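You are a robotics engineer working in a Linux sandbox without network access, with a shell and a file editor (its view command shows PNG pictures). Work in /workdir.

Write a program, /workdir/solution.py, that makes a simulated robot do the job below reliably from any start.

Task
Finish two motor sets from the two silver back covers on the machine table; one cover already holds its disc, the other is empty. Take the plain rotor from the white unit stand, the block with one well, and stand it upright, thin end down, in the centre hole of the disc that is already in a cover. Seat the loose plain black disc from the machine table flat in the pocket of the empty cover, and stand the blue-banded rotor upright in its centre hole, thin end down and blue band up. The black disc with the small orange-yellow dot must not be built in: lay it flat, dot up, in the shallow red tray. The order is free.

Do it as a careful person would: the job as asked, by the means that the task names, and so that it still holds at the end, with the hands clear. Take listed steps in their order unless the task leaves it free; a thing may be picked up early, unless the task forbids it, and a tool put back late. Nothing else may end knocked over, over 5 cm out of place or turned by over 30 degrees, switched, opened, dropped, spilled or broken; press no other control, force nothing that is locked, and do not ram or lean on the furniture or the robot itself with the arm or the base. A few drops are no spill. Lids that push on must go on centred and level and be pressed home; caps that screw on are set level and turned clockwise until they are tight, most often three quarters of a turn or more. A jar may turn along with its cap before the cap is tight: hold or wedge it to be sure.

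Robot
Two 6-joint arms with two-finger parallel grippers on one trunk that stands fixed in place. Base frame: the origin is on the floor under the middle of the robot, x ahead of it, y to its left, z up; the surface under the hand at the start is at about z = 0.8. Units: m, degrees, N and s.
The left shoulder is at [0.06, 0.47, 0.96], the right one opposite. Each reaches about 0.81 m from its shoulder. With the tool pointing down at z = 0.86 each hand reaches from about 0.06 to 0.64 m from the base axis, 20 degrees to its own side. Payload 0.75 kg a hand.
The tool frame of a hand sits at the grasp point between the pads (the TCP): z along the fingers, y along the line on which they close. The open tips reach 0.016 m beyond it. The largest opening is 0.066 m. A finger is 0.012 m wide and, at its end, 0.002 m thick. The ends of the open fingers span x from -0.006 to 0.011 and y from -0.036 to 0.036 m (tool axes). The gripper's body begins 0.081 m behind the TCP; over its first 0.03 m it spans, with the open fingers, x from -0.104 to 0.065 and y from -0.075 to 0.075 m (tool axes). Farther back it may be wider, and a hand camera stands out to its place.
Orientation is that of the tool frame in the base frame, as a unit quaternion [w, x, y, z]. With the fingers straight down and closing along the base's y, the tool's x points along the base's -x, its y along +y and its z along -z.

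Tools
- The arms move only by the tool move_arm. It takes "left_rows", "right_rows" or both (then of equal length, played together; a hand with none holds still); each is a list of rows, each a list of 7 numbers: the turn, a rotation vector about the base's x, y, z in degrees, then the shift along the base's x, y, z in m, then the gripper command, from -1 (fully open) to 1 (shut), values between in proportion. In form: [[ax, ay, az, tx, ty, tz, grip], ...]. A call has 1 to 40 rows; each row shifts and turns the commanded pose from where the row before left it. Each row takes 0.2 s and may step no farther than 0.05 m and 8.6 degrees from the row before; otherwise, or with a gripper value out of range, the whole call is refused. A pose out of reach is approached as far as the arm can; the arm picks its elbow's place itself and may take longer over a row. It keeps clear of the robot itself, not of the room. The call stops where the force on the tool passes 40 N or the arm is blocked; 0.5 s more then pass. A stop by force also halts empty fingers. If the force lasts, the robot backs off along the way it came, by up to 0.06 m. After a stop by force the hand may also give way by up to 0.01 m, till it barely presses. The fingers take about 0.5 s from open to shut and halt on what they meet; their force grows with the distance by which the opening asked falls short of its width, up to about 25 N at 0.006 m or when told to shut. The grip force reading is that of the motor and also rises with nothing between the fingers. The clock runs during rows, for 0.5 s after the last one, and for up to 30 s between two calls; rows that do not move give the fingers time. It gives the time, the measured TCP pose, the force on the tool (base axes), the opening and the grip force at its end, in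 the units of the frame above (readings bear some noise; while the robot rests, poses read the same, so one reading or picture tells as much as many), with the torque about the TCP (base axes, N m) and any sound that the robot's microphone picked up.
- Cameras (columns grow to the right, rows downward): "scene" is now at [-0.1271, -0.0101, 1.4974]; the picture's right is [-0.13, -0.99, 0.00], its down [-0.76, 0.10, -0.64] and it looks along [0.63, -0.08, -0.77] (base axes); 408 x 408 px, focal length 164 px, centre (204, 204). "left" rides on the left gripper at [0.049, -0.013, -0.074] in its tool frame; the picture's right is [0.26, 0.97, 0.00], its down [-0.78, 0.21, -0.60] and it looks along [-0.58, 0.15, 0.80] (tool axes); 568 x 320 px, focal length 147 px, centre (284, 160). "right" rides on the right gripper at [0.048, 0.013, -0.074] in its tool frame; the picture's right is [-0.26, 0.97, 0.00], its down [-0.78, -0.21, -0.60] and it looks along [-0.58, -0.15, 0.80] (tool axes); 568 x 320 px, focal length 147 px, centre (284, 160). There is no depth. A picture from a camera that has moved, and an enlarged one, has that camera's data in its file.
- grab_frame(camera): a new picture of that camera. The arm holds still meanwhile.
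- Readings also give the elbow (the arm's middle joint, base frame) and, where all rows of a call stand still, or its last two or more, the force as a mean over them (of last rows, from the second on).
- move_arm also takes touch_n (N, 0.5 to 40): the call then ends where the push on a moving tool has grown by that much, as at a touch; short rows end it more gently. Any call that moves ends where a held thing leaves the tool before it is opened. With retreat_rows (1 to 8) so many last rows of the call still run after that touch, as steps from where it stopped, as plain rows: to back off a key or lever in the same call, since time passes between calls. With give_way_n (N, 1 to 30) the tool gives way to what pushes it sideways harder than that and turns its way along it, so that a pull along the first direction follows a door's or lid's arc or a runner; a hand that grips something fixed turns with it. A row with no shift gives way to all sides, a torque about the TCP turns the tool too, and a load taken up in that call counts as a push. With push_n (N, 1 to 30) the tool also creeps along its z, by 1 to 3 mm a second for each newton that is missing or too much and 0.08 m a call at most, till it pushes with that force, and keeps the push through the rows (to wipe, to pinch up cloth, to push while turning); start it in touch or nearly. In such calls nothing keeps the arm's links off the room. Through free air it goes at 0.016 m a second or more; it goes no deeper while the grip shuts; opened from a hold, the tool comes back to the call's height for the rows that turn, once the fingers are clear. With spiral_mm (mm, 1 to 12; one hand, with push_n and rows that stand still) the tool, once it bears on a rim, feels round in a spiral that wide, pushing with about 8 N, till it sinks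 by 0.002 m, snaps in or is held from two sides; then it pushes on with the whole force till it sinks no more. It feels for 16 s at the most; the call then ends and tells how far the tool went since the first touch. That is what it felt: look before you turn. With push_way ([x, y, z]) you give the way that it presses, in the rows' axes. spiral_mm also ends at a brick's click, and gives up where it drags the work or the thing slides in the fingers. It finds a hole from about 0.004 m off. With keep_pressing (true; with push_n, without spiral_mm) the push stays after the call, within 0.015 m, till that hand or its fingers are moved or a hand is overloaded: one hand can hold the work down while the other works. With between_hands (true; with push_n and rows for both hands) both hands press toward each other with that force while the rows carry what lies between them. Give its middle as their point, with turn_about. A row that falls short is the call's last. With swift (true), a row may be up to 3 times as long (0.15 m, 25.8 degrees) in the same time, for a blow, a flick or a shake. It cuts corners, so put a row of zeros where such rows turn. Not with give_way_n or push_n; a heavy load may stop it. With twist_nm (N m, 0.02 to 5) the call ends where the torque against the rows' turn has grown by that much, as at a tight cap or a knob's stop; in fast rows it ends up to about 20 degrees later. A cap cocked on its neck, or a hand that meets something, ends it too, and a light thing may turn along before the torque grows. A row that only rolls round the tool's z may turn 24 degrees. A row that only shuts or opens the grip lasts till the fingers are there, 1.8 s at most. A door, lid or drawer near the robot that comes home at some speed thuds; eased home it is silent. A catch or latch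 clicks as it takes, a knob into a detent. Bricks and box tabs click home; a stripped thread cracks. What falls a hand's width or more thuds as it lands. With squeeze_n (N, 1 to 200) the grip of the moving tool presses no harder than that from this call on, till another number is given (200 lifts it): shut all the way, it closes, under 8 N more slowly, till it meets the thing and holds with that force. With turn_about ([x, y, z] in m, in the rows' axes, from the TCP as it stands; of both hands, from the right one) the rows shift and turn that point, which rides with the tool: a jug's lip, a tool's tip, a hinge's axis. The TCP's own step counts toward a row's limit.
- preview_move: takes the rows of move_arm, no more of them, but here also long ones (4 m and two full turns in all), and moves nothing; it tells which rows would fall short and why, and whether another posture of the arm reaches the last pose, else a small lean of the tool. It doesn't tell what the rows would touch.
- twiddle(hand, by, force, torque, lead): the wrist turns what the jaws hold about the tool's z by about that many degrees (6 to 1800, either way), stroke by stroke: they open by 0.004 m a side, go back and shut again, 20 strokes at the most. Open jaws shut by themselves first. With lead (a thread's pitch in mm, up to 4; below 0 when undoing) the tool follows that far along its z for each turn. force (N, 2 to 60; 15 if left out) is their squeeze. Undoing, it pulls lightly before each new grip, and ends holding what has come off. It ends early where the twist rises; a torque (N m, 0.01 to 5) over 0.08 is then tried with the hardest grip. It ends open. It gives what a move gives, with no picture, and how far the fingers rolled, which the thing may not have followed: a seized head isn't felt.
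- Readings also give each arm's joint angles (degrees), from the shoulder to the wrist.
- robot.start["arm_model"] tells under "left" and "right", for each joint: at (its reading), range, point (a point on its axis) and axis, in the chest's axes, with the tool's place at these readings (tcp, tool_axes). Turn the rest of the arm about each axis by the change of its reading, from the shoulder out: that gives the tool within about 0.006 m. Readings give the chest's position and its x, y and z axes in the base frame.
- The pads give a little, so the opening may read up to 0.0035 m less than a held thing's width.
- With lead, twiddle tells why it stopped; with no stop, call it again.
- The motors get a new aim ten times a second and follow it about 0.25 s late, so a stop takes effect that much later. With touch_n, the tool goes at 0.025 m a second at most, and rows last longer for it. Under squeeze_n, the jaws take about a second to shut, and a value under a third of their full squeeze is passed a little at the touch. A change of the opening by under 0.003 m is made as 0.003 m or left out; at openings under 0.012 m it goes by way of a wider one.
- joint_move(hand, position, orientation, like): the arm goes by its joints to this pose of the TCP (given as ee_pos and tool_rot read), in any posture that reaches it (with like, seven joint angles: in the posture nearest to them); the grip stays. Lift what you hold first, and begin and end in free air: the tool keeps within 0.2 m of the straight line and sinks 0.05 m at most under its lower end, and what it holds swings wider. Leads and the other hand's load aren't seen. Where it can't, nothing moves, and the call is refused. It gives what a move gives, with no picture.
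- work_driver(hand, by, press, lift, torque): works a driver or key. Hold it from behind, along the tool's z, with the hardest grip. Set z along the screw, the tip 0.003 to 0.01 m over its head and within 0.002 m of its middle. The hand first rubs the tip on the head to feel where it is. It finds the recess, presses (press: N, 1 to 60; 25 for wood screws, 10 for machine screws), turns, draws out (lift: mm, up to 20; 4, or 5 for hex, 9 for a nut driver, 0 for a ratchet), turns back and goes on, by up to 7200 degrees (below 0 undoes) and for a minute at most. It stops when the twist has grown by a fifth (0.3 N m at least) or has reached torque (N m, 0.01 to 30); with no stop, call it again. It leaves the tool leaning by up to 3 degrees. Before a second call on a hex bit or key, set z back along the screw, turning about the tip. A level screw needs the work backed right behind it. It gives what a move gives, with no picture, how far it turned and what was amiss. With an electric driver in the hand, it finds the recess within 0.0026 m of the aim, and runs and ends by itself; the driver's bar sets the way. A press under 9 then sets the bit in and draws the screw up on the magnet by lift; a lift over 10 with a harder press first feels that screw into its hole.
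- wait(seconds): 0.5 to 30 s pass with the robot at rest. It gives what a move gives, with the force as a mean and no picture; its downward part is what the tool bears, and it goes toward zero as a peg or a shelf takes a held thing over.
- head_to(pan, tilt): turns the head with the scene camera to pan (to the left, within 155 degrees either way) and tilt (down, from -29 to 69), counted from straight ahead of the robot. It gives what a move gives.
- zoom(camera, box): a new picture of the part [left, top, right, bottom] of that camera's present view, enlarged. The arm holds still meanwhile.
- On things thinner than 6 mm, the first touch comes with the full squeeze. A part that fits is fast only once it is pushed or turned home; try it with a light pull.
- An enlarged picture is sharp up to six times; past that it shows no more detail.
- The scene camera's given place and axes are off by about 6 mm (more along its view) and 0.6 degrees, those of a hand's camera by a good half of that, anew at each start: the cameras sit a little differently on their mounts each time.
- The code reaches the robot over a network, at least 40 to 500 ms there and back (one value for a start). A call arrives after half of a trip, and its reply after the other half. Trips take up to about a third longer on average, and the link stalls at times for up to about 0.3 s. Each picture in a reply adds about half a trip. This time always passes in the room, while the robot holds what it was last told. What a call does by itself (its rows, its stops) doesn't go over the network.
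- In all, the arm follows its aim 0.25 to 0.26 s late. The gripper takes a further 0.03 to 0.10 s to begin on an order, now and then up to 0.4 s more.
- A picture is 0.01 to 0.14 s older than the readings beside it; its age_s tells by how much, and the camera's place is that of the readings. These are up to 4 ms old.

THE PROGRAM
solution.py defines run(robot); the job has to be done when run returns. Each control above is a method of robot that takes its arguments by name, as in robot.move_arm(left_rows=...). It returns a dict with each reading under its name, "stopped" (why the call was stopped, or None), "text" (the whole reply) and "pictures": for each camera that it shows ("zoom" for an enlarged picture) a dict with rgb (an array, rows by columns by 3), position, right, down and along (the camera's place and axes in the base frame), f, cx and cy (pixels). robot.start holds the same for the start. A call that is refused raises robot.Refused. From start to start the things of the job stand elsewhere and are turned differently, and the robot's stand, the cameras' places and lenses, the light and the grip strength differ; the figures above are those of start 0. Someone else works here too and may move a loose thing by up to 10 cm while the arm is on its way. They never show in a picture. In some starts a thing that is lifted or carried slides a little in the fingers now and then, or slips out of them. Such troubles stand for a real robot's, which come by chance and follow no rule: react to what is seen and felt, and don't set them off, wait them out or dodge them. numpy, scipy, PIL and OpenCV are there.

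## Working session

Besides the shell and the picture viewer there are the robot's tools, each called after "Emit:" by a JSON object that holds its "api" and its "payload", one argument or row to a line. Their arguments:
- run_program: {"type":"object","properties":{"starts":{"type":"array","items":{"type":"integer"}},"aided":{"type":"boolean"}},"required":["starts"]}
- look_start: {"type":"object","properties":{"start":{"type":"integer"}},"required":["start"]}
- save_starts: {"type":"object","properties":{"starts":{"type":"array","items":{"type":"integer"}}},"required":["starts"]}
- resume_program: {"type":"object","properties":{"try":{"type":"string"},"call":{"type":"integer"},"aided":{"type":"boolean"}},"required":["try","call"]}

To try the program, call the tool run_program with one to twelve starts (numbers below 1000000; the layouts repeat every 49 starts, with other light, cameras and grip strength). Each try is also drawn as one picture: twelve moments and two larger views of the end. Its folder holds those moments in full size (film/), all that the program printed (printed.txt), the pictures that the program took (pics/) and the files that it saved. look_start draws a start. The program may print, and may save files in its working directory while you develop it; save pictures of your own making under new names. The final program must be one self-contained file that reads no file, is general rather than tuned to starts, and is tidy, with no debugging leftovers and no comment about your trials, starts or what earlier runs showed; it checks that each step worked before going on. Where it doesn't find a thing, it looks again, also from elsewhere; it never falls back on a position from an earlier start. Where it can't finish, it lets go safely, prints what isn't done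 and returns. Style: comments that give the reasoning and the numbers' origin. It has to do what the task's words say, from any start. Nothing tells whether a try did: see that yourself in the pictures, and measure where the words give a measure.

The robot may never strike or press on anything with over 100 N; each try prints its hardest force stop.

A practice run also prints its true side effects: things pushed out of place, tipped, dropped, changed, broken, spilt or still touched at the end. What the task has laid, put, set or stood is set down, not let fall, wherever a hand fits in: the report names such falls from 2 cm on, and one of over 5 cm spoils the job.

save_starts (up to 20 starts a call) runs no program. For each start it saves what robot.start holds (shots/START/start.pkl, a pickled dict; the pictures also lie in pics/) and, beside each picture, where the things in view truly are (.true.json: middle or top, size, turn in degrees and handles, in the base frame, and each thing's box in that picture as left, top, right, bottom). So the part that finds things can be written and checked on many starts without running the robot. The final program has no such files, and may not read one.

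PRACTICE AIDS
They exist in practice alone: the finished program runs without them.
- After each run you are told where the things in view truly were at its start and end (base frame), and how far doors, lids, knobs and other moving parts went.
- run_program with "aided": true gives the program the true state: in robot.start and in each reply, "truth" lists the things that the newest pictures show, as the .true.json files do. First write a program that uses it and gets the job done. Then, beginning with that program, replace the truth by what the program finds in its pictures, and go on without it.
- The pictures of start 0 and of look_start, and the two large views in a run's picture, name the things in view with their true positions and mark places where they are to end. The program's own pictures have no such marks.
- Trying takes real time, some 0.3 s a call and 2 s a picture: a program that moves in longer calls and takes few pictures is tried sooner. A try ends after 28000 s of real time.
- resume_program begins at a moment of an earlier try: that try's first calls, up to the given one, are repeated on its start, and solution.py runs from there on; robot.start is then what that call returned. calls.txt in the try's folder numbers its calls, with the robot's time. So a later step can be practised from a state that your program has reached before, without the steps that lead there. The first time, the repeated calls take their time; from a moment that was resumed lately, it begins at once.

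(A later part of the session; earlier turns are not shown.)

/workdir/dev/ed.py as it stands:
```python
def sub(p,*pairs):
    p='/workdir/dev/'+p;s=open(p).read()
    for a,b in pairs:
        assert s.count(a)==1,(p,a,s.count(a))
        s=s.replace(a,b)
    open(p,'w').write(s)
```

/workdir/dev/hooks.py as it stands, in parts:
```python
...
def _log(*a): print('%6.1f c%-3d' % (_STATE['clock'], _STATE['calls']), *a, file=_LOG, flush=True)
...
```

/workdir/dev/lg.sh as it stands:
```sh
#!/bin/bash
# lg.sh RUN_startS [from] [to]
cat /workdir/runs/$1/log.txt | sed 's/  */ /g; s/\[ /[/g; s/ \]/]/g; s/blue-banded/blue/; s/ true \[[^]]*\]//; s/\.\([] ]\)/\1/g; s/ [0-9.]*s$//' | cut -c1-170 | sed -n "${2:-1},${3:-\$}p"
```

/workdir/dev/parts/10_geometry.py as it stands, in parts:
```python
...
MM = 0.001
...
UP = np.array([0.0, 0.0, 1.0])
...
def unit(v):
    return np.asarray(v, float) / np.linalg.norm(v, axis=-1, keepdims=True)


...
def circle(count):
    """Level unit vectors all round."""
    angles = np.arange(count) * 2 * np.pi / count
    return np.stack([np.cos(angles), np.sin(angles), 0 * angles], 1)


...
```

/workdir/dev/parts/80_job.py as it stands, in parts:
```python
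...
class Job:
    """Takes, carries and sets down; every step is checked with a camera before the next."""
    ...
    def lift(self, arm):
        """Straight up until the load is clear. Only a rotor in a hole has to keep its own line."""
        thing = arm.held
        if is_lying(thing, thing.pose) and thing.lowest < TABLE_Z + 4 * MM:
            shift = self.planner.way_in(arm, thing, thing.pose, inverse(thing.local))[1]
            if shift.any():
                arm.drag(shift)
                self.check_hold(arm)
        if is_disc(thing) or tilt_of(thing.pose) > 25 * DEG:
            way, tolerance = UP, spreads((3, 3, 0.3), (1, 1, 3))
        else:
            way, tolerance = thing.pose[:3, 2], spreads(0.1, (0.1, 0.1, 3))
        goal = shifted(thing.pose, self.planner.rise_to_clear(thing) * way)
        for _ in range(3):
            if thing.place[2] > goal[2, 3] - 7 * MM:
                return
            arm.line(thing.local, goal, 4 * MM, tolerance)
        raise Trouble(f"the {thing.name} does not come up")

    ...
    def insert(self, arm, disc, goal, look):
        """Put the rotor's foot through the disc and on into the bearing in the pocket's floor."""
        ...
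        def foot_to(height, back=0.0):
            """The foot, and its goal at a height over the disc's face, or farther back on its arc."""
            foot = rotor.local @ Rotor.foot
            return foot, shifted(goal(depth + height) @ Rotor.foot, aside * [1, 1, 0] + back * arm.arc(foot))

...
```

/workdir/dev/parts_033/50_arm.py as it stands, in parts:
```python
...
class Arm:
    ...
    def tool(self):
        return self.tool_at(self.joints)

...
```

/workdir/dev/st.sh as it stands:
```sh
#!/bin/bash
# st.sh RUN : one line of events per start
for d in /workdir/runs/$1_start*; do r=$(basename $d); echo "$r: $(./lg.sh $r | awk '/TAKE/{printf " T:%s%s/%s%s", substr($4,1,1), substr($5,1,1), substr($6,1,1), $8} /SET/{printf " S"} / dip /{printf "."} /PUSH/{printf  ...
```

```bash
cd /workdir/dev; ./st.sh 034; ./lg.sh 034_start67 | awk '/TAKE blue/{p=1} p' | cut -c1-190 | head -130
```

```text
034_start32:  | T:pr/l50 S... T:pd/r5 ! | T:pd/r15 S.. T:dd/r15 S. T:br/r60 Sd.. |
034_start56:  | T:pr/l50 S... T:pd/r15 S.. T:dd/r35 S ! S ! S.. | T:br/r60 Sd.. |
034_start57:  | T:pr/l45 S.. T:pd/r5 S. PUSH T:dd/r15 S. T:br/r60 Sd... |
034_start58:  | T:pr/l45 S.... T:pd/r5 S. T:dd/r35 S. T:br/r55 Sd.. |
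034_start59:  | T:pr/l45 S.. T:pd/r5 S ! ! | T:pd/r15 S. T:dd/r25 S ! ! | T:dd/r45 S. T:br/r55 Sd.. |
034_start60:  | T:pr/l50 S.... T:pd/r15 S... T:dd/r35 S. T:br/r65 Sd.. |
034_start66:  | T:pr/l45 S... T:pd/r5 S. T:dd/r35 S. T:br/r55 Sd.. |
034_start67:  | T:pr/l50 S... T:pd/r15 S. T:dd/r35 S ! ! | T:dd/r25 S. T:br/r65 ! | T:br/r90 ASIDEd T:br/r55 Sd.. ! S.. ! S.. |
 222.3 c132 TAKE blue rotor right lean 65
 225.8 c133 jaws 54 -> 54.1
 230.3 c134 travel right to [506.1 -245.1 914.7] miss [-0.2 -1.2 -0.5 -0 0.1 0] q [23.5 53.4 35.9 6.9 116.6 29.6] zero [-0.6 -0 -0 3.3 -2.7 -5]
 230.3 c134 fingers right True [0 0.4 0.9 0 0.1 -0.1]
 230.3 c135 v075 right blue rotor FAIL f316 None err [-17.2 -56.1 0] tilt 90.0/90
 230.3 c136 v076 right blue rotor FAIL f238 None err [-17.2 -56.1 0] tilt 90.0/90
 230.3 c136 PRINT the right camera does not show the blue rotor where it should be
 239.7 c137 travel right to [330 -440 1040] miss [0.3 -1.3 -1 -0.1 0.1 0.1] q [6.7 -16.2 111.2 -3.4 87.9 11] zero [-0.6 -0 -0 3.3 -2.7 -5]
 239.7 c137 fingers right True [0 0.4 0.9 0 0.1 -0.1]
 239.7 c137 fingers left True [-0.3 1.8 -1.3 0.2 0.1 -0]
 239.7 c146 v077 scene stand ok f1171 sup 0.94 n 90 sur 1.2 err [6.2 8.1 -0.1] tilt 0.2/0
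 239.7 c146 v078 scene tray ok f1171 sup 0.74 n 58 sur 0.8 err [9 6.8 0.1] tilt 0.1/0
 239.7 c146 v079 scene filled cover ok f1171 sup 0.83 n 49 sur 0.1 err [4.3 7.5 0] tilt 0.1/0
 239.7 c146 v080 scene empty cover ok f1171 sup 0.78 n 56 sur 0.4 err [7 7.8 -0] tilt 0.2/0
 239.7 c146 v081 scene dotted disc ok f1171 sup 0.84 n 87 sur 1.5 err [7.8 8.9 0.4] tilt 0.6/0
 239.7 c146 v082 scene plain rotor ok f1171 sup 0.79 n 84 sur 1.6 err [4.4 7 0.2] tilt 0.3/0
 239.7 c146 find blue rotor BlueRotor err [7.3 8.1 0] tilt 90.0/90
 239.7 c146 STOCK done [1, 1, 1, 0]
 239.7 c146 TAKE blue rotor right lean 90
 254.0 c147 jaws 54 -> 54.1
 261.5 c148 travel right to [529.5 -182.4 915] miss [-2.8 -0.7 -2.6 -0.1 0.5 0.1] q [32.1 43.8 50.7 -3.1 88.8 25.4] zero [-0.6 -0 -0 3.3 -2.7 -5]
 261.5 c148 fingers right True [0 0.4 0.9 -0 0.1 -0.1]
 261.5 c149 v083 right blue rotor ok f268 sup 0.72 n 149 sur 1.4 err [7.9 7.7 -0] tilt 90.0/90
 261.5 c150 v084 right empty cover ok f366 sup 0.88 n 61 sur 0.9 err [7.1 7.5 -0.1] tilt 0.2/0
 261.5 c150 v085 right plain disc ok f366 sup 1.00 n 40 sur 0.9 err [7 7.8 0.4] tilt 0.2/0
 261.5 c151 v086 right stand ok f476 sup 1.00 n 28 sur 3.0 err [6 7.7 -0] tilt 0.2/0
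 264.9 c152 line miss [0.7 -0.1 0.1 0 -0.1] F [-7 -5 -4] over -2.3
 264.9 c153 v087 right blue rotor ok f214 sup 0.79 n 155 sur 0.8 err [8 7 -0] tilt 90.0/90
 268.5 c154 line miss [-0 0.6 -0.2 0 -0.1] F [5 3 -2] over -2.2
 268.5 c155 v088 right blue rotor ok f175 sup 0.74 n 123 sur 1.1 err [7.7 7 -0] tilt 90.0/90
 270.4 c156 jaws 0 -> 39.4
 270.4 c157 v089 right blue rotor HELD ok f173 sup 0.73 n 105 sur 0.3 err [8.5 6.2 -0.1] tilt 89.6/90
 270.4 c157 taken; grip error [-2.2 0 0.4 -0.1 0.3 0]
 270.4 c157 ASIDE blue rotor [[0.9 0.5 0]
 [0.4 -0.2 0.8]]
 270.4 c157 DRAG [-90 -0 -0]
 275.8 c158 line miss [1.4 -0.8 -0.2 -0 -0.1] F [-3 -3 -2] over -2.5
 275.8 c159 v090 right blue rotor HELD ok f174 sup 0.72 n 104 sur 0.2 err [7.8 5.7 -0.4] tilt 89.9/90
 279.7 c160 line miss [1.8 1.5 4 0.1 -0.5] F [8 6 -6] over -0.6
 279.7 c160 relieved q [37.4 30.2 83.8 -3.2 67.9 27.9] over -0.6 limit 10.7
 281.8 c161 travel right to [435.6 -197.3 860.3] miss [0.6 0.5 0.9 -0.1 -0.3 -0.1] q [36.7 28.7 87.9 -3.6 65.8 11.2] zero [-0.6 -0.1 -0 3.3 -2.5 -5.1]
 283.7 c162 line miss [-0.6 -0.6 -3 -0.2 0.4] F [-4 -3 -12] over -0.8
 285.8 c163 line miss [1.8 1 3.3 0.1 -0.2] F [9 5 -4] over -0.7
 287.2 c164 jaws 54 -> 54.4
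 290.5 c165 line miss [-0.2 0.3 1.5 0.2 -0.2] F [3 2 0] over -3.8
 290.5 c165 TAKE blue rotor right lean 55
 293.2 c166 jaws 54 -> 54.2
 298.8 c167 travel right to [436.8 -196.6 864.5] miss [-1.6 -0.3 -4.2 -0.4 0.6 -0] q [35.4 57.3 42.4 -0.2 118.5 10.3] zero [-0.6 -0.1 -0 3.3 -2.5 -5.1]
 298.8 c167 fingers right True [0 0.3 0.8 -0.1 0.1 -0.1]
 298.8 c168 v091 right blue rotor ok f186 sup 0.67 n 120 sur 2.3 err [8.5 7 -0] tilt 90.0/90
 300.8 c169 line miss [-0.8 0.5 1.4 -0.2 0.4] F [-17 -13 -3] over -2.1
 300.8 c170 v092 right blue rotor ok f241 sup 0.70 n 129 sur 1.5 err [8.6 6.6 -0.1] tilt 90.0/90
 304.3 c171 line miss [0.1 -0.7 -0.7 -0 0] F [24 18 -2] over -2.0
 304.3 c172 v093 right blue rotor ok f166 sup 0.64 n 113 sur 1.3 err [8.5 6.7 -0.1] tilt 90.0/90
 306.4 c173 jaws 0 -> 39.4
 306.4 c174 v094 right blue rotor HELD ok f156 sup 0.62 n 88 sur 1.0 err [7.9 7.1 -0.6] tilt 90.1/90
 306.4 c174 taken; grip error [-2.1 0 -0.5 -0.1 0 -0]
 306.4 c174 SET blue rotor
 306.4 c174 DRAG [-52 -30 -0]
 310.8 c175 line miss [1.6 -0.4 -0 0.1 -0.3] F [19 12 0] over -2.2
 310.8 c176 v095 right blue rotor HELD ok f159 sup 0.64 n 91 sur 0.7 err [8.3 6.8 -0.9] tilt 90.1/90
 314.8 c177 line miss [0.7 1 3.3 0.4 -0.6] F [-2 0 -9] over -0.5
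 314.8 c178 v096 right blue rotor HELD ok f160 sup 0.65 n 95 sur 2.5 err [7.9 6.9 0.6] tilt 92.6/94
 314.8 c179 v097 right blue rotor HELD ok f147 sup 0.67 n 98 sur 0.4 err [7.8 6.7 -1.3] tilt 93.6/94
 314.8 c179 relieved q [35.3 41.5 70.8 -1.5 104.3 7.7] over -0.5 limit 10.7
 322.9 c180 travel right to [499 -77.1 917.7] miss [0.5 1.3 0.5 0.2 0.2 0.2] q [30.4 31.4 92.3 78.7 40.8 -101.8] zero [-0.6 -0.1 -0 3.4 -2.4 -5.1]
 322.9 c181 v098 right blue rotor HELD ok f168 sup 0.65 n 95 sur 0.4 err [6 7.8 2.5] tilt 0.3/0
 322.9 c182 v099 right empty cover ok f470 sup 0.83 n 25 sur 1.5 err [5.7 7 -0.1] tilt 0.2/0
 322.9 c182 v100 right plain disc ok f470 sup 1.00 n 16 sur 0.3 err [5.6 7.3 0.4] tilt 0.2/0
 322.9 c183 v101 right stand ok f442 sup 0.88 n 49 sur 1.5 err [5.2 8.2 -0] tilt 0.2/0
 322.9 c184 v102 right filled cover ok f882 sup 0.68 n 27 sur 1.5 err [3.3 7.4 -0] tilt 0.1/0
 322.9 c184 v103 right built-in disc FAIL f882 sup 0.50 n 15 sur 0.8 err [3.4 7.3 0.1] tilt 0.1/0
 322.9 c184 v104 right plain rotor FAIL f882 sup 0.48 n 31 sur 0.7 err [3.5 7.1 0.2] tilt 0.3/0
 326.4 c185 line miss [-1.3 0.6 -0.2 -0.2 0.3] F [2 2 -10] over 0.3
 326.4 c186 v105 right blue rotor HELD ok f169 sup 0.68 n 100 sur 0.3 err [5.6 6 -0.3] tilt 0.3/0
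 326.4 c187 v106 right empty cover ok f442 sup 0.82 n 31 sur 1.5 err [5.5 4.9 -0.1] tilt 0.2/0
 326.4 c187 v107 right plain disc ok f442 sup 1.00 n 32 sur 0.6 err [5.5 5.3 0.4] tilt 0.2/0
 326.4 c188 v108 scene empty cover ok f1171 sup 0.75 n 39 sur 3.2 err [6 6.8 -0.1] tilt 0.2/0
 326.4 c188 v109 scene plain disc ok f1171 sup 0.97 n 29 sur 1.0 err [5.9 7.3 0.3] tilt 0.2/0
 326.4 c188 v110 scene blue rotor HELD ok f1171 sup 0.86 n 118 sur 1.0 err [6 7.4 0.2] tilt 0.4/0
 329.2 c189 edge miss [-0.6 -0 -0.7 -0.4 -0.4] F [-6 -3 -10]
 330.7 c190 edge miss [-0.1 0.4 0.3 -0.3 -1] F [4 2 -9]
 332.2 c191 dip miss [-0.1 -0.1 1.4 -0.5 -0.7] F [3 1 -9]
 333.7 c192 edge miss [-0.6 0.6 1.6 0.2 0.2] F [1 1 -12]
 335.1 c193 edge miss [1.1 1.3 1.4 0.4 -0.8] F [4 1 -10]
 336.6 c194 edge miss [0.1 0.7 0.7 0.1 -0.5] F [1 1 -10]
 338.1 c195 edge miss [0 0.5 0.8 0 -0.6] F [-1 0 -11]
 339.6 c196 dip miss [-1.5 -0.3 -2.4 -0.4 0.4] F [6 2 -12]
 341.7 c197 line miss [0.8 2.4 9.3 0.8 -0.1] F [-5 -3 -6] over 0.5
 343.8 c198 line miss [1.1 2.6 9.3 0.8 -0.1] F [-8 -4 -4] over 0.5
 345.9 c199 line miss [1.4 2.7 9.2 0.8 0.1] F [-5 -3 -5] over 0.5
 345.9 c199 PRINT the rotor does not go home
 349.0 c200 line miss [-1.1 -0.4 -3 -0.3 0.3] F [-5 -2 -11] over 0.6
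 349.0 c200 SET blue rotor
 349.0 c201 v111 right blue rotor HELD ok f173 sup 0.68 n 101 sur 3.4 err [6.3 7.7 1] tilt 0.4/1
 349.0 c202 v112 right blue rotor HELD ok f147 sup 0.69 n 100 sur 0.3 err [6.5 8.2 1] tilt 0.6/1
 352.6 c203 relieved q [27.3 36.8 89.8 75.1 72.1 -101.8] over -0.2 limit 10.7
 356.3 c204 travel right to [498.2 -77.6 922.4] miss [2.4 0.5 1.8 0.4 0 -0] q [30.2 30.7 92.8 80.3 41.1 -103.2] zero [-0.6 -0.1 0.1 3.4 -2.5 -5.2]
 356.3 c205 v113 right blue rotor HELD ok f168 sup 0.62 n 93 sur 3.3 err [6.4 8.3 2.1] tilt 1.8/0
 356.3 c206 v114 right blue rotor HELD ok f147 sup 0.64 n 96 sur 0.3 err [6.8 9.6 1.9] tilt 2.1/0
 356.3 c207 v115 right empty cover ok f596 sup 0.78 n 18 sur 1.0 err [6.4 7.1 -0.1] tilt 0.2/0
 356.3 c207 v116 right plain disc FAIL f596 None err [5.4 8.5 0.3] tilt 0.2/0
 356.3 c208 v117 right stand ok f454 sup 0.89 n 49 sur 1.5 err [4.8 8.1 0.1] tilt 0.2/0
 356.3 c209 v118 right filled cover ok f800 sup 0.76 n 29 sur 0.8 err [3.3 7.3 -0.1] tilt 0.1/0
 356.3 c209 v119 right built-in disc FAIL f800 None err [3.4 7.1 0.1] tilt 0.1/0
 356.3 c209 v120 right plain rotor ok f800 sup 0.61 n 51 sur 2.2 err [3.5 6.9 0.1] tilt 0.5/0
 360.4 c210 line miss [2 1.5 2.9 0.2 -0] F [1 1 -10] over 0.3
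 360.4 c211 v121 right blue rotor HELD ok f170 sup 0.64 n 96 sur 1.3 err [6.5 6.5 -0.3] tilt 1.1/2
 360.4 c212 v122 right empty cover ok f471 sup 0.81 n 25 sur 0.8 err [6.2 5.4 -0.1] tilt 0.2/0
 360.4 c212 v123 right plain disc FAIL f471 None err [5.2 6.7 0.3] tilt 0.2/0
 360.4 c213 v124 scene empty cover ok f1171 sup 0.81 n 48 sur 2.5 err [6.5 6.9 -0.1] tilt 0.2/0
 360.4 c213 v125 scene plain disc ok f1171 sup 0.84 n 27 sur 2.1 err [5.6 7.9 0.4] tilt 0.2/0
 360.4 c213 v126 scene blue rotor HELD ok f1171 sup 0.86 n 113 sur 1.1 err [6.7 6.7 0] tilt 1.9/2
 363.2 c214 edge miss [0.8 0.5 0.5 -0.6 1.8] F [-2 -1 -11]
 364.6 c215 edge miss [0.1 -0.1 0.1 -0.8 1.9] F [-4 -1 -11]
 366.1 c216 edge miss [0.3 -0.1 0.3 -0.9 1.9] F [-3 -1 -11]
 367.6 c217 edge miss [0.5 -0 0.8 -0.8 1.8] F [1 2 -11]
 369.1 c218 edge miss [0.5 0.1 1.3 -0.8 1.8] F [2 1 -12]
 370.7 c219 edge miss [0.2 -0 0.8 -0.9 1.7] F [6 4 -10]
 372.2 c220 dip miss [-0.9 -0.9 0.8 -1.2 2.5] F [0 0 -12]
 373.7 c221 edge miss [-0.2 0.4 1.9 -1.3 0.7] F [4 3 -10]
 375.2 c222 edge miss [-0.2 0.7 1.9 -1.3 0.3] F [3 3 -11]
 376.7 c223 edge miss [0.3 1.1 2 -1.1 -0.1] F [5 3 -10]
 378.2 c224 edge miss [0.4 0.9 2 -1.2 -0.3] F [7 6 -12]
 379.6 c225 edge miss [-0.4 -0.8 0.4 -1.7 -0.3] F [2 2 -11]
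 381.1 c226 edge miss [-0.3 0.1 1.8 -1.3 -0.1] F [6 4 -9]
 382.7 c227 dip miss [-1.1 -0 0.9 -1.6 0.5] F [5 4 -10]
 385.0 c228 line miss [1.2 2.7 9 1.1 0.2] F [0 0 -6] over 0.4
 387.1 c229 line miss [1.2 2.8 9 1 -0] F [-4 -1 -7] over 0.4
 389.1 c230 line miss [1.2 3 9 1 -0.2] F [-7 -4 -6] over 0.4
```

```bash
cd /workdir/dev; ./lg.sh 034_start67 | awk '/c230 line/{p=1} p' | cut -c1-170 | head -60; cat hooks.py | head -120; grep -l "does not go home" ../runs/*/log.txt ../runs/*/printed.txt
```

```text
 389.1 c230 line miss [1.2 3 9 1 -0.2] F [-7 -4 -6] over 0.4
 389.1 c230 PRINT the rotor does not go home
 392.4 c231 line miss [-1.4 -0.4 -2.3 -0.2 0.2] F [0 0 -11] over 0.5
 392.4 c231 SET blue rotor
 392.4 c232 v127 right blue rotor HELD ok f171 sup 0.66 n 101 sur 3.4 err [6.2 7.3 0.9] tilt 0.4/1
 392.4 c233 v128 right blue rotor HELD ok f147 sup 0.64 n 96 sur 0.3 err [6.1 7.4 0.7] tilt 1.6/1
 395.9 c234 relieved q [27 35.8 89.4 72.6 73.4 -102.4] over -0.3 limit 10.7
 399.7 c235 travel right to [497.9 -78.4 932.7] miss [1.9 0.5 0.5 0.2 -0 -0.2] q [29.9 29.9 94.2 85 41.9 -107.5] zero [-0.6 -0.1 0.1 3.4 -2.6 -5.2]
 399.7 c236 v129 right blue rotor HELD ok f164 sup 0.60 n 91 sur 3.9 err [5.6 8.2 2] tilt 0.7/1
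 399.7 c237 v130 right blue rotor HELD ok f147 sup 0.65 n 97 sur 0.5 err [5.9 9 1.3] tilt 3.0/1
 399.7 c238 v131 right stand ok f401 sup 0.84 n 46 sur 1.0 err [4.7 8.3 0.1] tilt 0.2/0
 399.7 c239 v132 right filled cover ok f685 sup 0.82 n 31 sur 0.9 err [3.3 7.3 -0.1] tilt 0.1/0
 399.7 c239 v133 right built-in disc FAIL f685 None err [3.4 7.2 0] tilt 0.1/0
 399.7 c239 v134 right plain rotor ok f685 sup 0.56 n 55 sur 1.5 err [3.6 7 -0] tilt 0.6/0
 403.2 c240 line miss [1.3 -0.9 -1 0.1 0.1] F [2 1 -11] over 0.2
 403.2 c241 v135 right blue rotor HELD ok f165 sup 0.63 n 94 sur 1.3 err [6.8 7 0] tilt 1.5/2
 403.2 c242 v136 right empty cover ok f537 sup 0.83 n 19 sur 1.2 err [6.4 5.8 -0.1] tilt 0.2/0
 403.2 c242 v137 right plain disc FAIL f537 None err [6.3 7 0.5] tilt 0.2/0
 403.2 c243 v138 scene empty cover ok f1171 sup 0.78 n 46 sur 1.9 err [5.9 6.7 -0.1] tilt 0.2/0
 403.2 c243 v139 scene plain disc ok f1171 sup 0.87 n 26 sur 1.5 err [5.9 7.6 0.5] tilt 0.2/0
 403.2 c243 v140 scene blue rotor HELD ok f1171 sup 0.85 n 108 sur 1.2 err [6.7 7.5 -0.2] tilt 2.2/2
 406.0 c244 edge miss [-0.1 0.3 -0.3 -1.1 0.9] F [-2 0 -11]
 407.5 c245 dip miss [-0.4 0.2 1.3 -1.3 1.4] F [5 2 -10]
 409.1 c246 edge miss [-0.9 -0.6 0.9 -2 0.2] F [-1 -1 -12]
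 410.7 c247 edge miss [-0.6 -0.9 -0.7 -2.1 0.1] F [-6 -3 -11]
 412.2 c248 edge miss [0.8 0.6 1.3 -1.6 -0.1] F [1 2 -9]
 413.6 c249 edge miss [-0.2 -0.2 0.6 -2 0.1] F [-5 -1 -13]
 415.1 c250 edge miss [0.8 0.1 1.2 -2 -0.3] F [5 1 -10]
 416.6 c251 edge miss [-0.1 0.5 1.7 -1.8 0.3] F [-4 -1 -11]
 418.1 c252 dip miss [-0.7 0.2 0.3 -2.1 1.2] F [-7 -5 -12]
 420.1 c253 line miss [1.6 1.6 3.5 0.5 -0.1] F [-4 -1 -11] over 0.3
 421.6 c254 jaws 54 -> 54.2
 425.1 c255 line miss [1.4 1.5 4.4 0.5 -0.7] F [9 4 -1] over -3.9
 425.1 c256 v141 right empty cover ok f235 sup 0.77 n 23 sur 1.2 err [6.2 5.7 -0.1] tilt 0.2/0
 425.1 c256 v142 right plain disc ok f235 sup 0.81 n 17 sur 2.8 err [5.6 6.6 0.4] tilt 0.2/0
 425.1 c256 v143 right blue rotor ok f235 sup 0.69 n 111 sur 2.4 err [5.6 5.4 0.5] tilt 0.1/0
 425.1 c257 v144 right blue rotor ok f276 sup 0.71 n 115 sur 1.9 err [5.6 5.5 0.5] tilt 0.1/0
 432.4 c258 travel right to [330 -440 1040] miss [-0.6 1.2 1.8 0.1 0.1 0.1] q [7.1 -16.3 110.6 -3.2 88.4 11.6] zero [-0.6 -0.1 0.2 3.3 -2.7 -5.2]
 432.4 c258 fingers right True [-0.2 0.4 0.7 -0 0.2 -0]
 432.4 c258 fingers left True [-0.3 1.8 -1.3 0.1 0.1 -0]
 432.4 c267 v145 scene stand ok f1171 sup 0.94 n 90 sur 0.9 err [5 7.8 0.1] tilt 0.2/0
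 432.4 c267 v146 scene tray ok f1171 sup 0.74 n 58 sur 0.7 err [8 6.3 0.2] tilt 0.1/0
 432.4 c267 v147 scene filled cover ok f1171 sup 0.83 n 49 sur 0.3 err [2.9 7.2 -0.1] tilt 0.1/0
 432.4 c267 v148 scene empty cover ok f1171 sup 0.79 n 46 sur 0.7 err [6.4 6.5 -0.1] tilt 0.2/0
 432.4 c267 v149 scene dotted disc ok f1171 sup 0.83 n 86 sur 0.7 err [6.7 8.5 0.7] tilt 0.4/0
 432.4 c267 v150 scene blue rotor ok f1171 sup 0.84 n 114 sur 1.5 err [5.8 7.1 0.5] tilt 0.1/0
 432.4 c267 v151 scene plain rotor ok f1171 sup 0.81 n 88 sur 1.3 err [3.4 6.9 -0.1] tilt 0.6/0
 432.4 c267 STOCK done [1, 1, 1, 1]
 432.4 c267 END real 816 cpu 73


# ================================================================ development only
import pickle, time, traceback, os
np.set_printoptions(suppress=True, linewidth=220, precision=1)
_LOG = None; _STATE = dict(truth=[], clock=0, n=0, calls=0); _U = np.repeat([MM, DEG], 3)
def _log(*a): print('%6.1f c%-3d' % (_STATE['clock'], _STATE['calls']), *a, file=_LOG, flush=True)
_NAMES = {'stand': 'white unit stand', 'tray': 'red reject tray', 'filled cover': 'back cover', 'empty cover': 'back cover', 'built-in disc': 'inertia disc',
          'plain disc': 'inertia disc', 'dotted disc': 'test disc', 'plain rotor': 'rotor', 'blue-banded rotor': 'blue banded rotor'}
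_OFF = {'stand': .034, 'tray': .015, 'filled cover': .012, 'empty cover': .012, 'built-in disc': -.0045, 'plain disc': -.0045, 'dotted disc': -.0032, 'plain rotor': .013, 'blue-banded rotor': .013}
def _err(thing):
    c = apply(thing.pose, _OFF[thing.name] * UP)
    T = [x for x in _STATE['truth'] if x['name'] == _NAMES[thing.name] and 'centre' in x]
    if not T: return 'at %s tilt %.1f' % (c * 1e3, tilt_of(thing.pose) / DEG)
    k = min(T, key=lambda x: np.linalg.norm(x['centre'] - c))
    return 'err %s tilt %.1f/%s true %s' % ((c - k['centre']) * 1e3, tilt_of(thing.pose) / DEG, k.get('tilt'), k['centre'])
class _Robot:
    def __init__(s, r): s.r = r; s.start = r.start; s.Refused = r.Refused
    def __getattr__(s, name):
        def call(**kw):
            r = getattr(s.r, name)(**kw); _STATE['calls'] += 1
            if 'truth' in r and r.get('pictures'):
                new = [x for x in r['truth'] if 'centre' in x]
                twin = lambda x, y: x['name'] == y['name'] and (x['name'] not in ('back cover', 'inertia disc') or np.linalg.norm(np.subtract(x['centre'], y['centre'])) < 0.06)
                _STATE['truth'] = [x for x in _STATE['truth'] if not any(twin(x, y) for y in new)] + new
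            _STATE['clock'] = r.get('clock', _STATE['clock']); _STATE['last'] = r
            return r
        return call
_best_fit = best_fit
def best_fit(view, outline_at, pose, spread, *a):
    f = _best_fit(view, outline_at, pose, spread, *a); _STATE['fit'] = (f, outline_at, pose, spread); return f
_measure = World.measure
def _m(self, view, eye, thing):
    t = time.process_time(); r = _measure(self, view, eye, thing); f, outline_at, pose, spread = _STATE['fit']; _STATE['n'] += 1
    _log('  v%03d' % _STATE['n'], eye.name, thing.name, 'HELD' if thing.holder else '', 'ok' if r else 'FAIL', 'f%d' % view.f,
         f and 'sup %.2f n %d sur %.1f' % (f.support, f.count, f.surprise), _err(thing), '%.1fs' % (time.process_time() - t))
    if eye.arm or thing.holder:
        im = np.clip(view.rgb, 0, 255).astype(np.uint8).copy()
        for P, c in ((pose, (0, 255, 0)), (f and f.pose, (255, 0, 0))):
            if P is not None:
                for p in in_picture(view, outline_at(P), P)[1]: im[int(round(p[1])), int(round(p[0]))] = c
        cv2.imwrite('v%03d.png' % _STATE['n'], im[:, :, ::-1])
    if eye.arm or thing.holder or _STATE.get('saved') is not view or not r:
        _STATE['saved'] = view
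        pickle.dump(dict(rgb=cv2.imencode('.png', np.clip(view.rgb, 0, 255).astype(np.uint8))[1], f=view.f, centre=view.centre, hidden=np.packbits(view.hidden), pose=pose, spread=spread, shape=thing.shape.__name__, name=thing.name, held=bool(thing.holder),
                     screens=self.screens(thing), fit=f and f.pose, ok=bool(r), eye=eye.name, read_pose=view.read_pose, truth=_STATE['truth'], joints=eye.arm and eye.arm.joints), open('v%03d.pkl' % _STATE['n'], 'wb'))
    return r
World.measure = _m
def _wrap(cls, name, after=None, before=None):
    old = getattr(cls, name)
    def new(self, *a, **k):
        if before: _log(before(self, *a, **k))
        r = old(self, *a, **k)
        if after: _log(after(self, r, *a, **k))
        return r
    setattr(cls, name, new)
_wrap(World, 'find', lambda s, r, v, e, t: 'find %s %s' % (t.name, 'MISSING' if t.base is None else '%s %s' % (t.shape.__name__, _err(t))))
_wrap(World, 'measure_fingers', lambda s, r, a: 'fingers %s %s %s' % (a.side, a in s.measured, s.belief[a.keys[2]] / _U))
def _F(s): return np.array(_STATE['last'][s.side + '_ft_force']).round().astype(int)
_wrap(Arm, 'line', lambda s, r, p, g, *a, **k: ' line miss %s F %s over %.1f' % (-s.miss(s.joints, p, g)[0][:5] / _U[:5], _F(s), s.overload(s.joints)))
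_wrap(Arm, 'edge_toward', lambda s, r, p, g, *a, **k: ' edge miss %s F %s' % (-s.miss(s.joints, p, g)[0][:5] / _U[:5], _F(s)))
_wrap(Arm, 'dip', lambda s, r, p, g: ' dip miss %s F %s' % (-s.miss(s.joints, p, g)[0][:5] / _U[:5], _F(s)))
_wrap(Planner, 'relieve', lambda s, r, a: ' relieved q %s over %.1f limit %.1f' % (a.joints / DEG, a.overload(a.joints), a.limit))
_follow = Arm.follow; _MOVES = []
def _f(self, path, learn=True):
    before = self.joints.copy(); full = np.vstack([before, path]); way = np.tanh((full[-1] - full[-2]) / (0.01 * DEG)); aim = self.chain.solve(shifted(self.chain.pose(self.aim(full[-1], way)), self.bias[:3]) @ frame(axes=rot(self.bias[3:])))
    _follow(self, path, learn)
    _MOVES.append(dict(side=self.side, mass=self.held.shape.MASS if self.held else 0, path=full, way=way, aim=aim, after=self.joints.copy(), F=_STATE['last'][self.side + '_ft_force'], learn=learn, call=_STATE['calls']))
    pickle.dump(_MOVES, open('moves.pkl', 'wb'))
Arm.follow = _f
_wrap(Arm, 'set_jaws', lambda s, r, o: ' jaws %.0f -> %.1f' % (o / MM, s.opening / MM))
_wrap(Planner, 'travel', lambda s, r, a, g: ' travel %s to %s miss %s q %s zero %s' % (a.side, g[:3, 3] * 1e3, twist_between(g, a.tool) / _U, a.joints / DEG, a.belief[a.keys[0]] / DEG))
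_wrap(Job, 'take', lambda s, r, t, a, g, st: 'taken; grip error %s' % (twist_between(g, inverse(t.local)) / _U), lambda s, t, a, g, st: 'TAKE %s %s lean %.0f' % (t.name, a.side, np.arccos(-g[2, 2]) / DEG))
_wrap(Job, 'set_down', None, lambda s, a, b: 'SET %s' % a.held.name)
_wrap(Job, 'check_seat', lambda s, r, a, d: 'seat %s %s' % (d.is_seated, d.local[:3, 3] / MM))
_wrap(Job, 'push_home', None, lambda s, d: 'PUSH')
_wrap(Job, 'put_aside', None, lambda s, a, b=None: 'ASIDE %s %s' % (a.held.name, b and b.poses[0][:3, 2:].T))
_wrap(Job, 'put_down_here', None, lambda s, a: 'HERE')
_wrap(Arm, 'drag', None, lambda s, d: 'DRAG %s' % (d / MM))
_wrap(Job, 'take_stock', lambda s, r: 'STOCK done %s' % [int(s.is_done(t)) for t in s.anchors])
_wrap(Job, 'search_by_hand', None, lambda s: 'SEARCH')
_print = print
def print(*a, **k):
    _print(*a, **k)
    if 'file' not in k: _log('PRINT', *a)
_run = run
def run(robot):
    global _LOG
    _LOG = open('log.txt', 'w'); t = time.time(); pickle.dump(robot.start, open('start.pkl', 'wb'))
    try: _run(_Robot(robot))
    except Exception: _log(traceback.format_exc()); _print('CRASH', traceback.format_exc().splitlines()[-1])
    _log('END real %.0f cpu %.0f' % (time.time() - t, time.process_time()))
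_wrap(World, 'find_in_hand', lambda s, r, a: 'INHAND %s local %s %s' % (a.held.name, a.held.local[:3, 3] / MM, _err(a.held)))
../runs/033_start54/log.txt
../runs/034_start67/log.txt
../runs/033_start54/printed.txt
../runs/034_start67/printed.txt
```

```bash
cd /workdir/dev; ./lg.sh 033_start54 | grep -B12 -A3 "does not go home" | cut -c1-150; echo; for d in ../runs/03[1-4]_*; do r=$(basename $d); ./lg.sh $r | awk -v r=$r '/SET (plain|blue) rotor/{p=1;n=0} p&&/ dip /{d=1;last=$0;n=0} p&&d&&/ line /{n++; s=s" | "$5" "$6" "$7" "$8" "$9" "$11" "$12" "$13} p&&/ dip /{s=""} p&&/jaws 54|PRINT/{print r, s; p=0;d=0;s=""}'; done | cut -c1-170
```

```text
 84.5 c37 v018 scene filled cover ok f1106 sup 0.79 n 46 sur 2.7 err [1.6 -2.8 0] tilt 0.0/0
 84.5 c37 v019 scene built-in disc ok f1106 sup 0.94 n 29 sur 1.3 err [1.4 -2.7 0.4] tilt 0.0/0
 84.5 c37 v020 scene plain rotor HELD ok f1106 sup 0.79 n 83 sur 1.3 err [1.8 -3.2 0.4] tilt 0.5/0
 88.0 c38 edge miss [0.5 -0.1 0.3 -0.3 -0.1] F [2 -1 -11]
 89.6 c39 dip miss [-1.2 0.9 -0.7 0.1 0.7] F [0 0 -12]
 91.2 c40 edge miss [-0.7 0.1 1.2 -0.3 -0.8] F [-2 2 -10]
 92.8 c41 edge miss [-0.1 0.2 1.5 -0.4 -1.4] F [3 -2 -10]
 94.4 c42 dip miss [-1 0.6 2.5 -0.1 -0.6] F [4 -3 -8]
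 96.0 c43 dip miss [-1.6 0.5 2.7 -0.1 -0.4] F [-2 -1 -10]
 98.5 c44 line miss [1.3 -2.2 7.9 -0.7 -0.1] F [-1 1 -5] over -0.9
 100.5 c45 line miss [1.2 -2.4 7.9 -0.7 -0.1] F [-2 1 -5] over -0.9
 102.5 c46 line miss [1.2 -2.4 7.9 -0.7 -0.2] F [-1 2 -3] over -0.9
 102.5 c46 PRINT the rotor does not go home
 105.7 c47 line miss [0.6 -0.9 1.1 -0.1 -0.1] F [4 -2 -10] over -1.0
 105.7 c47 SET plain rotor
 105.7 c48 v021 left plain rotor HELD ok f170 sup 0.62 n 69 sur 2.9 err [2.1 -3.4 0.7] tilt 0.3/1

031_start24  | [0.2 0.6 3.5 0.4 -0] [2 -3 -8]
031_start24  | [0.6 1.1 3.9 0.3 -0] [-2 0 -7]
031_start25  | [0.9 -0.2 3.8 0.6 -0.2] [8 -12 -6]
031_start25  | [0.3 1.8 3.9 0.6 0.2] [2 0 -7]
031_start26  | [0.3 -0.1 3.1 0.2 -0.3] [0 -2 -7]
031_start26  | [1.6 0.9 3.6 0.4 -0.1] [8 2 -7]
031_start27  | [-0.5 -0.1 3.7 -0.1 -0.5] [-1 0 -9]
031_start27  | [0.3 1.9 4.6 0.7 0.3] [-4 -3 -6]
031_start28  | [0.5 -0.5 3.2 -0.2 0.3] [-2 0 -5]
031_start28  | [1.3 1.7 4.2 0.4 -0.4] [4 4 -10]
031_start29  | [0.6 -0.4 3.3 -0 -0.3] [3 0 -6]
031_start29  | [0.1 0.7 3.1 -0 -0] [6 2 -9]
031_start30  | [0.4 -2.8 4.5 -0.5 0.1] [-2 -1 -6]
031_start30  | [-0.1 1.2 3.6 0.4 0.2] [-4 -3 -7]
031_start31  | [-0.3 -0.2 3 0.8 -0.1] [9 -13 -2]
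031_start31  | [1 1.2 4.7 0.4 -0.3] [-10 -2 -8]
032_start32  | [-0.9 0.3 4.2 0 -0.2] [3 -5 -7]
032_start32 
032_start32  | [-0 2.1 3.6 0.2 -0] [-2 -1 -5]
032_start33  | [-2.3 0.1 0.7 -0.6 0.4] [-8 10 -5]
032_start33  | [1.3 2.7 4.8 0.3 -0.5] [-4 -1 -8]
032_start34  | [2.2 -0 7.2 -0.1 -1.3] [5 -7 -4] | [3.1 -1.4 6.3 -0.5 -1.3] [6 -7 -5]
032_start34  | [0.8 1 3.4 0.3 -0] [-9 -6 -8]
032_start35  | [0.1 -1 3 -0.4 -0.2] [0 -1 -8]
032_start35  | [1.1 1.5 3.6 0.2 -0.1] [-5 0 -7]
032_start36  | [0.5 -2.4 3.7 -0.7 -0] [-3 0 -7]
032_start36  | [-1.2 0.2 3.4 0.6 0.2] [2 1 -10]
032_start37  | [-0.8 0.9 2.9 0.1 -0.1] [-5 7 -9]
032_start37  | [0.3 1.6 3.5 0.3 -0.2] [-3 -3 -9]
032_start38  | [1 1.3 2.4 0.6 -0.1] [9 -13 -3]
032_start38  | [-0.4 0.7 3 0.4 0.3] [2 0 -7]
032_start39  | [-1 1.7 3.9 0.8 -0] [10 -14 -4]
032_start39  | [0.2 1.2 3.6 0.2 -0.1] [-3 -2 -7]
032_start51  | [0.7 -1.1 3.2 -0.3 0.3] [6 -2 -9]
032_start51  | [1.4 1.1 3.6 0.2 -0.5] [1 1 -8]
032_start52  | [2.2 -2.5 3.8 -0.5 -0.2] [-1 0 -8]
032_start52  | [-0.1 1.6 3.5 0.6 0.3] [4 0 -9]
032_start53  | [0.6 -0.3 3.4 -0.1 -0.2] [-3 3 -9]
032_start53  | [0.7 1.4 3.5 0.2 -0.4] [-2 -1 -6]
032_start61  | [-0.3 1.8 3.2 0.8 -0.1] [10 -15 -4]
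032_start61  | [-0.2 0.7 3.2 0.4 0.2] [-5 -1 -6]
033_start50  | [1.6 -1.3 3.7 -0.2 -0.3] [-7 3 -8]
033_start50  | [1 0.6 3.5 0.2 -0.1] [0 3 -12]
033_start54  | [1.3 -2.2 7.9 -0.7 -0.1] [-1 1 -5] | [1.2 -2.4 7.9 -0.7 -0.1] [-2 1 -5] | [1.2 -2.4 7.9 -0.7 -0.2] [-1 2 -3]
033_start54  | [0.5 -0.6 3.7 -0.4 0.1] [6 0 -6]
033_start54  | [0.2 1.7 3.8 0.3 -0.1] [-9 -1 -7]
033_start55  | [0.4 -1.5 4.2 -0.5 0] [-7 1 -7]
033_start55  | [0.7 0.7 3.5 0.3 0.2] [-5 -2 -8]
033_start62  | [-0.4 -0.9 2.7 -0.1 0.2] [-8 2 -9]
033_start62  | [2.1 1.1 3.3 0.3 -0.2] [-5 -1 -7]
033_start66  | [1 0.4 3.5 -0.1 -0] [8 0 -6]
033_start66 
033_start66  | [0.7 1.5 4 0.5 0.1] [7 1 -7]
033_start67  | [-0.5 -1.2 3.8 -0.4 0.1] [-9 0 -9]
033_start67 
033_start67  | [-0.5 0.8 3.7 0.2 -0.1] [-1 0 -9]
033_start69  | [-0.3 -1.4 2.7 -0.5 -0.1] [-6 1 -8]
033_start69  | [0.7 0.3 3.6 0.2 0.1] [0 -1 -7]
033_start71  | [-1.5 -0.3 3 -0.2 0.3] [2 0 -8]
033_start71  | [0.2 1 3.3 0.2 -0.2] [-1 0 -10]
033_start83  | [1.1 -1.2 3.6 -0.5 -0.2] [-5 1 -5]
033_start83  | [0.3 0.1 3.7 0.2 0] [-6 -4 -10]
033_start87  | [-0.8 0.6 3.1 -0.2 0] [-10 3 -8]
033_start87  | [0.5 -0.4 3.4 0.2 0.1] [1 0 -8]
034_start32  | [-1.3 -2 3.8 -0.6 0.4] [-4 0 -9]
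034_start32  | [1.9 2.2 3.7 0.3 -0.4] [3 3 -9]
034_start56  | [-0.4 -1.1 3.6 -0.4 0.2] [-3 2 -6]
034_start56  | [0.7 1.1 4.2 0.3 -0.2] [0 0 -6]
034_start57  | [-0.5 -0.8 3.6 -0.2 0] [1 -2 -4]
034_start57  | [-0.9 0.4 3.6 0.4 0.2] [5 0 -9]
034_start58  | [0.7 -1.6 3.4 -0.4 -0.1] [-5 0 -9]
034_start58  | [1.5 0.2 3.6 0.4 -0.4] [7 3 -9]
034_start59  | [0.6 -1.4 3.3 -0.3 -0.2] [0 -2 -10]
034_start59  | [1 2 3 0.3 0.1] [-3 1 -6]
034_start60  | [0.5 -1.2 2.9 -0.4 0.3] [1 0 -8]
034_start60  | [-0.4 1.1 3.4 0.5 -0] [-3 -3 -8]
034_start66  | [0.6 -1.7 3.3 -0.4 0.3] [6 2 -6]
034_start66  | [-0.4 1.1 3.5 0.5 0.3] [-4 -2 -7]
034_start67  | [1 -1 4 -0.6 -0.1] [7 0 -6]
034_start67  | [0.8 2.4 9.3 0.8 -0.1] [-5 -3 -6] | [1.1 2.6 9.3 0.8 -0.1] [-8 -4 -4] | [1.4 2.7 9.2 0.8 0.1] [-5 -3 -5]
034_start67  | [1.2 2.7 9 1.1 0.2] [0 0 -6] | [1.2 2.8 9 1 -0] [-4 -1 -7] | [1.2 3 9 1 -0.2] [-7 -4 -6]
034_start67  | [1.6 1.6 3.5 0.5 -0.1] [-4 -1 -11]
```

```bash
cd /workdir/dev; cat > /tmp/e.py <<'EOF'
import sys; sys.path.insert(0,'/workdir/dev')
from ed import sub
sub('parts/80_job.py',("""        for _ in range(3):
            arm.line(*foot_to(-depth - 3 * MM), step=3 * MM, learn=False)
""","""        # A hand that leans on the rotor jams it in the short bearing; rocking lets it slide on.
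        for aside in aside + np.vstack([0 * UP, 2.5 * MM * circle(4)[[2, 0, 1, 3]], 0 * UP]):
            arm.line(*foot_to(-depth - 3 * MM), step=3 * MM, learn=False)
"""))
EOF
python3 /tmp/e.py
cat > x_jam.py <<'EOF'
_ins = Job.insert
def _i(self, arm, disc, goal, look):
    old = arm.line; state = dict(first=True)
    def line(part, goal, step=10 * MM, *a, **k):
        if k.get('learn') is False and state['first']:
            state['first'] = False
            out = unit((arm.tool[:3, 3] - arm.chain.shoulder) * [1, 1, 0])
            arm.bias = arm.bias + np.r_[2.5 * MM * out, 0, 0, 0]; _log('JAM', out)
        return old(part, goal, step, *a, **k)
    arm.line = line
    try: return _ins(self, arm, disc, goal, look)
    finally: del arm.line
Job.insert = _i
EOF
./build.sh x_jam.py; ./lg.sh 034_start56 | awk '/TAKE dotted/{p=1} /TAKE blue/{p=0} p' | cut -c1-170
```

```text
 145.0 c90 TAKE dotted disc right lean 35
 148.2 c91 jaws 66 -> 65.9
 152.7 c92 travel right to [393.4 133.6 883.7] miss [1.7 -0.2 0.4 -0 -0.4 -0.2] q [64.9 56.3 39.1 -15.4 51.7 25.8] zero [-0.6 -0.1 0.5 0.4 -0.1 -0.1]
 152.7 c92 fingers right True [-1.1 0.9 0.6 0.1 0.1 -0]
 152.7 c93 v046 right dotted disc ok f198 sup 1.00 n 104 sur 1.6 err [3.7 -1.1 -0.4] tilt 0.0/0
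 152.7 c94 v047 right filled cover ok f297 sup 0.87 n 47 sur 2.9 err [4.7 0.5 0] tilt 0.1/0
 152.7 c94 v048 right built-in disc ok f297 sup 0.54 n 14 sur 0.6 err [4.7 0.4 0.2] tilt 0.0/0
 152.7 c94 v049 right plain rotor ok f297 sup 0.60 n 86 sur 1.7 err [4 0 0.6] tilt 0.6/0
 152.7 c95 v050 right stand ok f335 sup 1.00 n 43 sur 3.5 err [4.3 -0.1 0.2] tilt 0.2/0
 155.9 c96 line miss [1 -1.3 -0.8 -0.3 -0.2] F [2 6 -1] over -1.2
 155.9 c97 v051 right dotted disc ok f190 sup 1.00 n 104 sur 0.6 err [3 0.4 -0.3] tilt 0.0/0
 158.0 c98 line miss [0.1 -0.2 -2.2 -0.2 0] F [-7 -18 -4] over -1.2
 158.0 c99 v052 right dotted disc ok f186 sup 0.99 n 94 sur 0.3 err [2.6 0.4 -0.3] tilt 0.0/0
 159.7 c100 jaws 0 -> 59.0
 159.7 c101 v053 right dotted disc HELD ok f508 sup 0.97 n 89 sur 0.3 err [2.4 0.4 -0.1] tilt 0.3/0
 159.7 c101 taken; grip error [-0.1 -0 0.1 -0 0.4 0]
 159.7 c101 SET dotted disc
 163.4 c102 line miss [0.7 1.8 5.1 0.5 -0.1] F [2 4 -2] over -0.2
 163.4 c103 v054 right dotted disc HELD ok f537 sup 0.86 n 79 sur 0.3 err [2.9 0 0.1] tilt 0.4/1
 163.4 c103 relieved q [64.8 58.6 38.1 -15.1 50.8 26.1] over -0.2 limit 10.7
 166.7 c104 PRINT the right arm stopped: stopped in row 10 (right hand): the force on the tool passed its limit at 40 N (the readings are from after the stop); the comman
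 166.7 c104 SET dotted disc
 166.7 c105 v055 right dotted disc HELD ok f537 sup 0.87 n 80 sur 0.3 err [4.9 -1.9 0.3] tilt 6.3/6
 166.7 c105 relieved q [59.2 52.5 39.2 -13.2 49.6 23] over -0.4 limit 10.7
 169.8 c106 PRINT the right arm stopped: stopped in row 10 (right hand): the force on the tool passed its limit at 40 N (the readings are from after the stop); the comman
 169.8 c106 SET dotted disc
 169.8 c107 v056 right dotted disc HELD ok f537 sup 0.90 n 83 sur 0.4 err [3.1 -1.1 -0.1] tilt 4.8/5
 169.8 c107 relieved q [45.6 51.9 41.6 -10 48.4 17] over -0.4 limit 10.7
 174.0 c108 travel right to [711.9 -250.4 868.1] miss [-0.8 -0.3 -5.6 -0.2 0.3 -0] q [19.7 55.1 45 -3.7 45.9 5.6] zero [-0.4 0.1 0.3 0.1 -0.3 0.4]
 174.0 c109 v057 right dotted disc HELD ok f537 sup 0.85 n 78 sur 0.2 err [1.9 -3.2 -0.7] tilt 0.4/0
 174.0 c110 v058 right tray ok f210 sup 0.94 n 31 sur 1.4 err [1.7 -2.6 0] tilt 0.0/0
 174.0 c110 v059 right dotted disc HELD ok f210 sup 0.89 n 80 sur 0.9 err [2 -2.5 -0.8] tilt 0.4/0
 176.4 c111 line miss [1 0.3 1 -0.2 0] F [0 1 -3] over -0.4
 176.4 c112 v060 right tray ok f160 sup 1.00 n 35 sur 0.8 err [0.7 -3.1 0] tilt 0.0/0
 176.4 c112 v061 right dotted disc HELD ok f160 sup 0.70 n 63 sur 0.6 err [1.7 -2.3 0.1] tilt 0.2/0
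 178.1 c113 edge miss [-0.7 -0.1 -1.2 -0.1 0.1] F [-9 -3 -4]
 179.5 c114 dip miss [-0.7 0.7 2.9 0.2 0.4] F [11 5 -4]
 180.9 c115 dip miss [-1 0.8 3.8 0.2 0.3] F [11 4 -3]
 182.2 c116 jaws 66 -> 65.9
 185.4 c117 line miss [0.7 1.2 2.1 0.4 -0.3] F [16 7 1] over -1.5
 185.4 c118 v062 right dotted disc ok f359 sup 1.00 n 104 sur 0.9 err [1.4 -2 0.1] tilt 0.6/0
 193.9 c119 travel right to [330 -440 1040] miss [1.2 0.8 0.4 -0.2 0.2 0.5] q [6.9 -16 110.3 -0.3 85.9 5.5] zero [-0.3 0.1 0.4 0.1 -0.3 0.5]
 193.9 c119 fingers right True [-1.1 0.9 0.5 0.1 0.1 -0]
 193.9 c119 fingers left True [-1.7 2.3 2.5 0 0 -0.1]
 193.9 c128 v063 scene stand ok f970 sup 0.89 n 85 sur 0.5 err [3.4 -0.6 0.2] tilt 0.2/0
 193.9 c128 v064 scene tray ok f970 sup 0.99 n 77 sur 1.4 err [2.4 -2.5 0.1] tilt 0.1/0
 193.9 c128 v065 scene filled cover ok f970 sup 0.90 n 53 sur 0.7 err [4 -0.4 0] tilt 0.1/0
 193.9 c128 v066 scene empty cover ok f970 sup 0.79 n 57 sur 0.7 err [3.4 -1.3 -0.3] tilt 0.2/0
 193.9 c128 v067 scene dotted disc ok f970 sup 1.00 n 104 sur 1.0 err [0.8 -1.8 0.1] tilt 0.6/0
 193.9 c128 v068 scene blue rotor ok f970 sup 0.68 n 118 sur 0.5 err [1.5 -1.9 -0] tilt 90.0/90
 193.9 c128 v069 scene plain rotor ok f970 sup 0.79 n 85 sur 2.0 err [3.3 -0.7 0.4] tilt 0.3/0
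 193.9 c128 STOCK done [1, 1, 1, 0]
```

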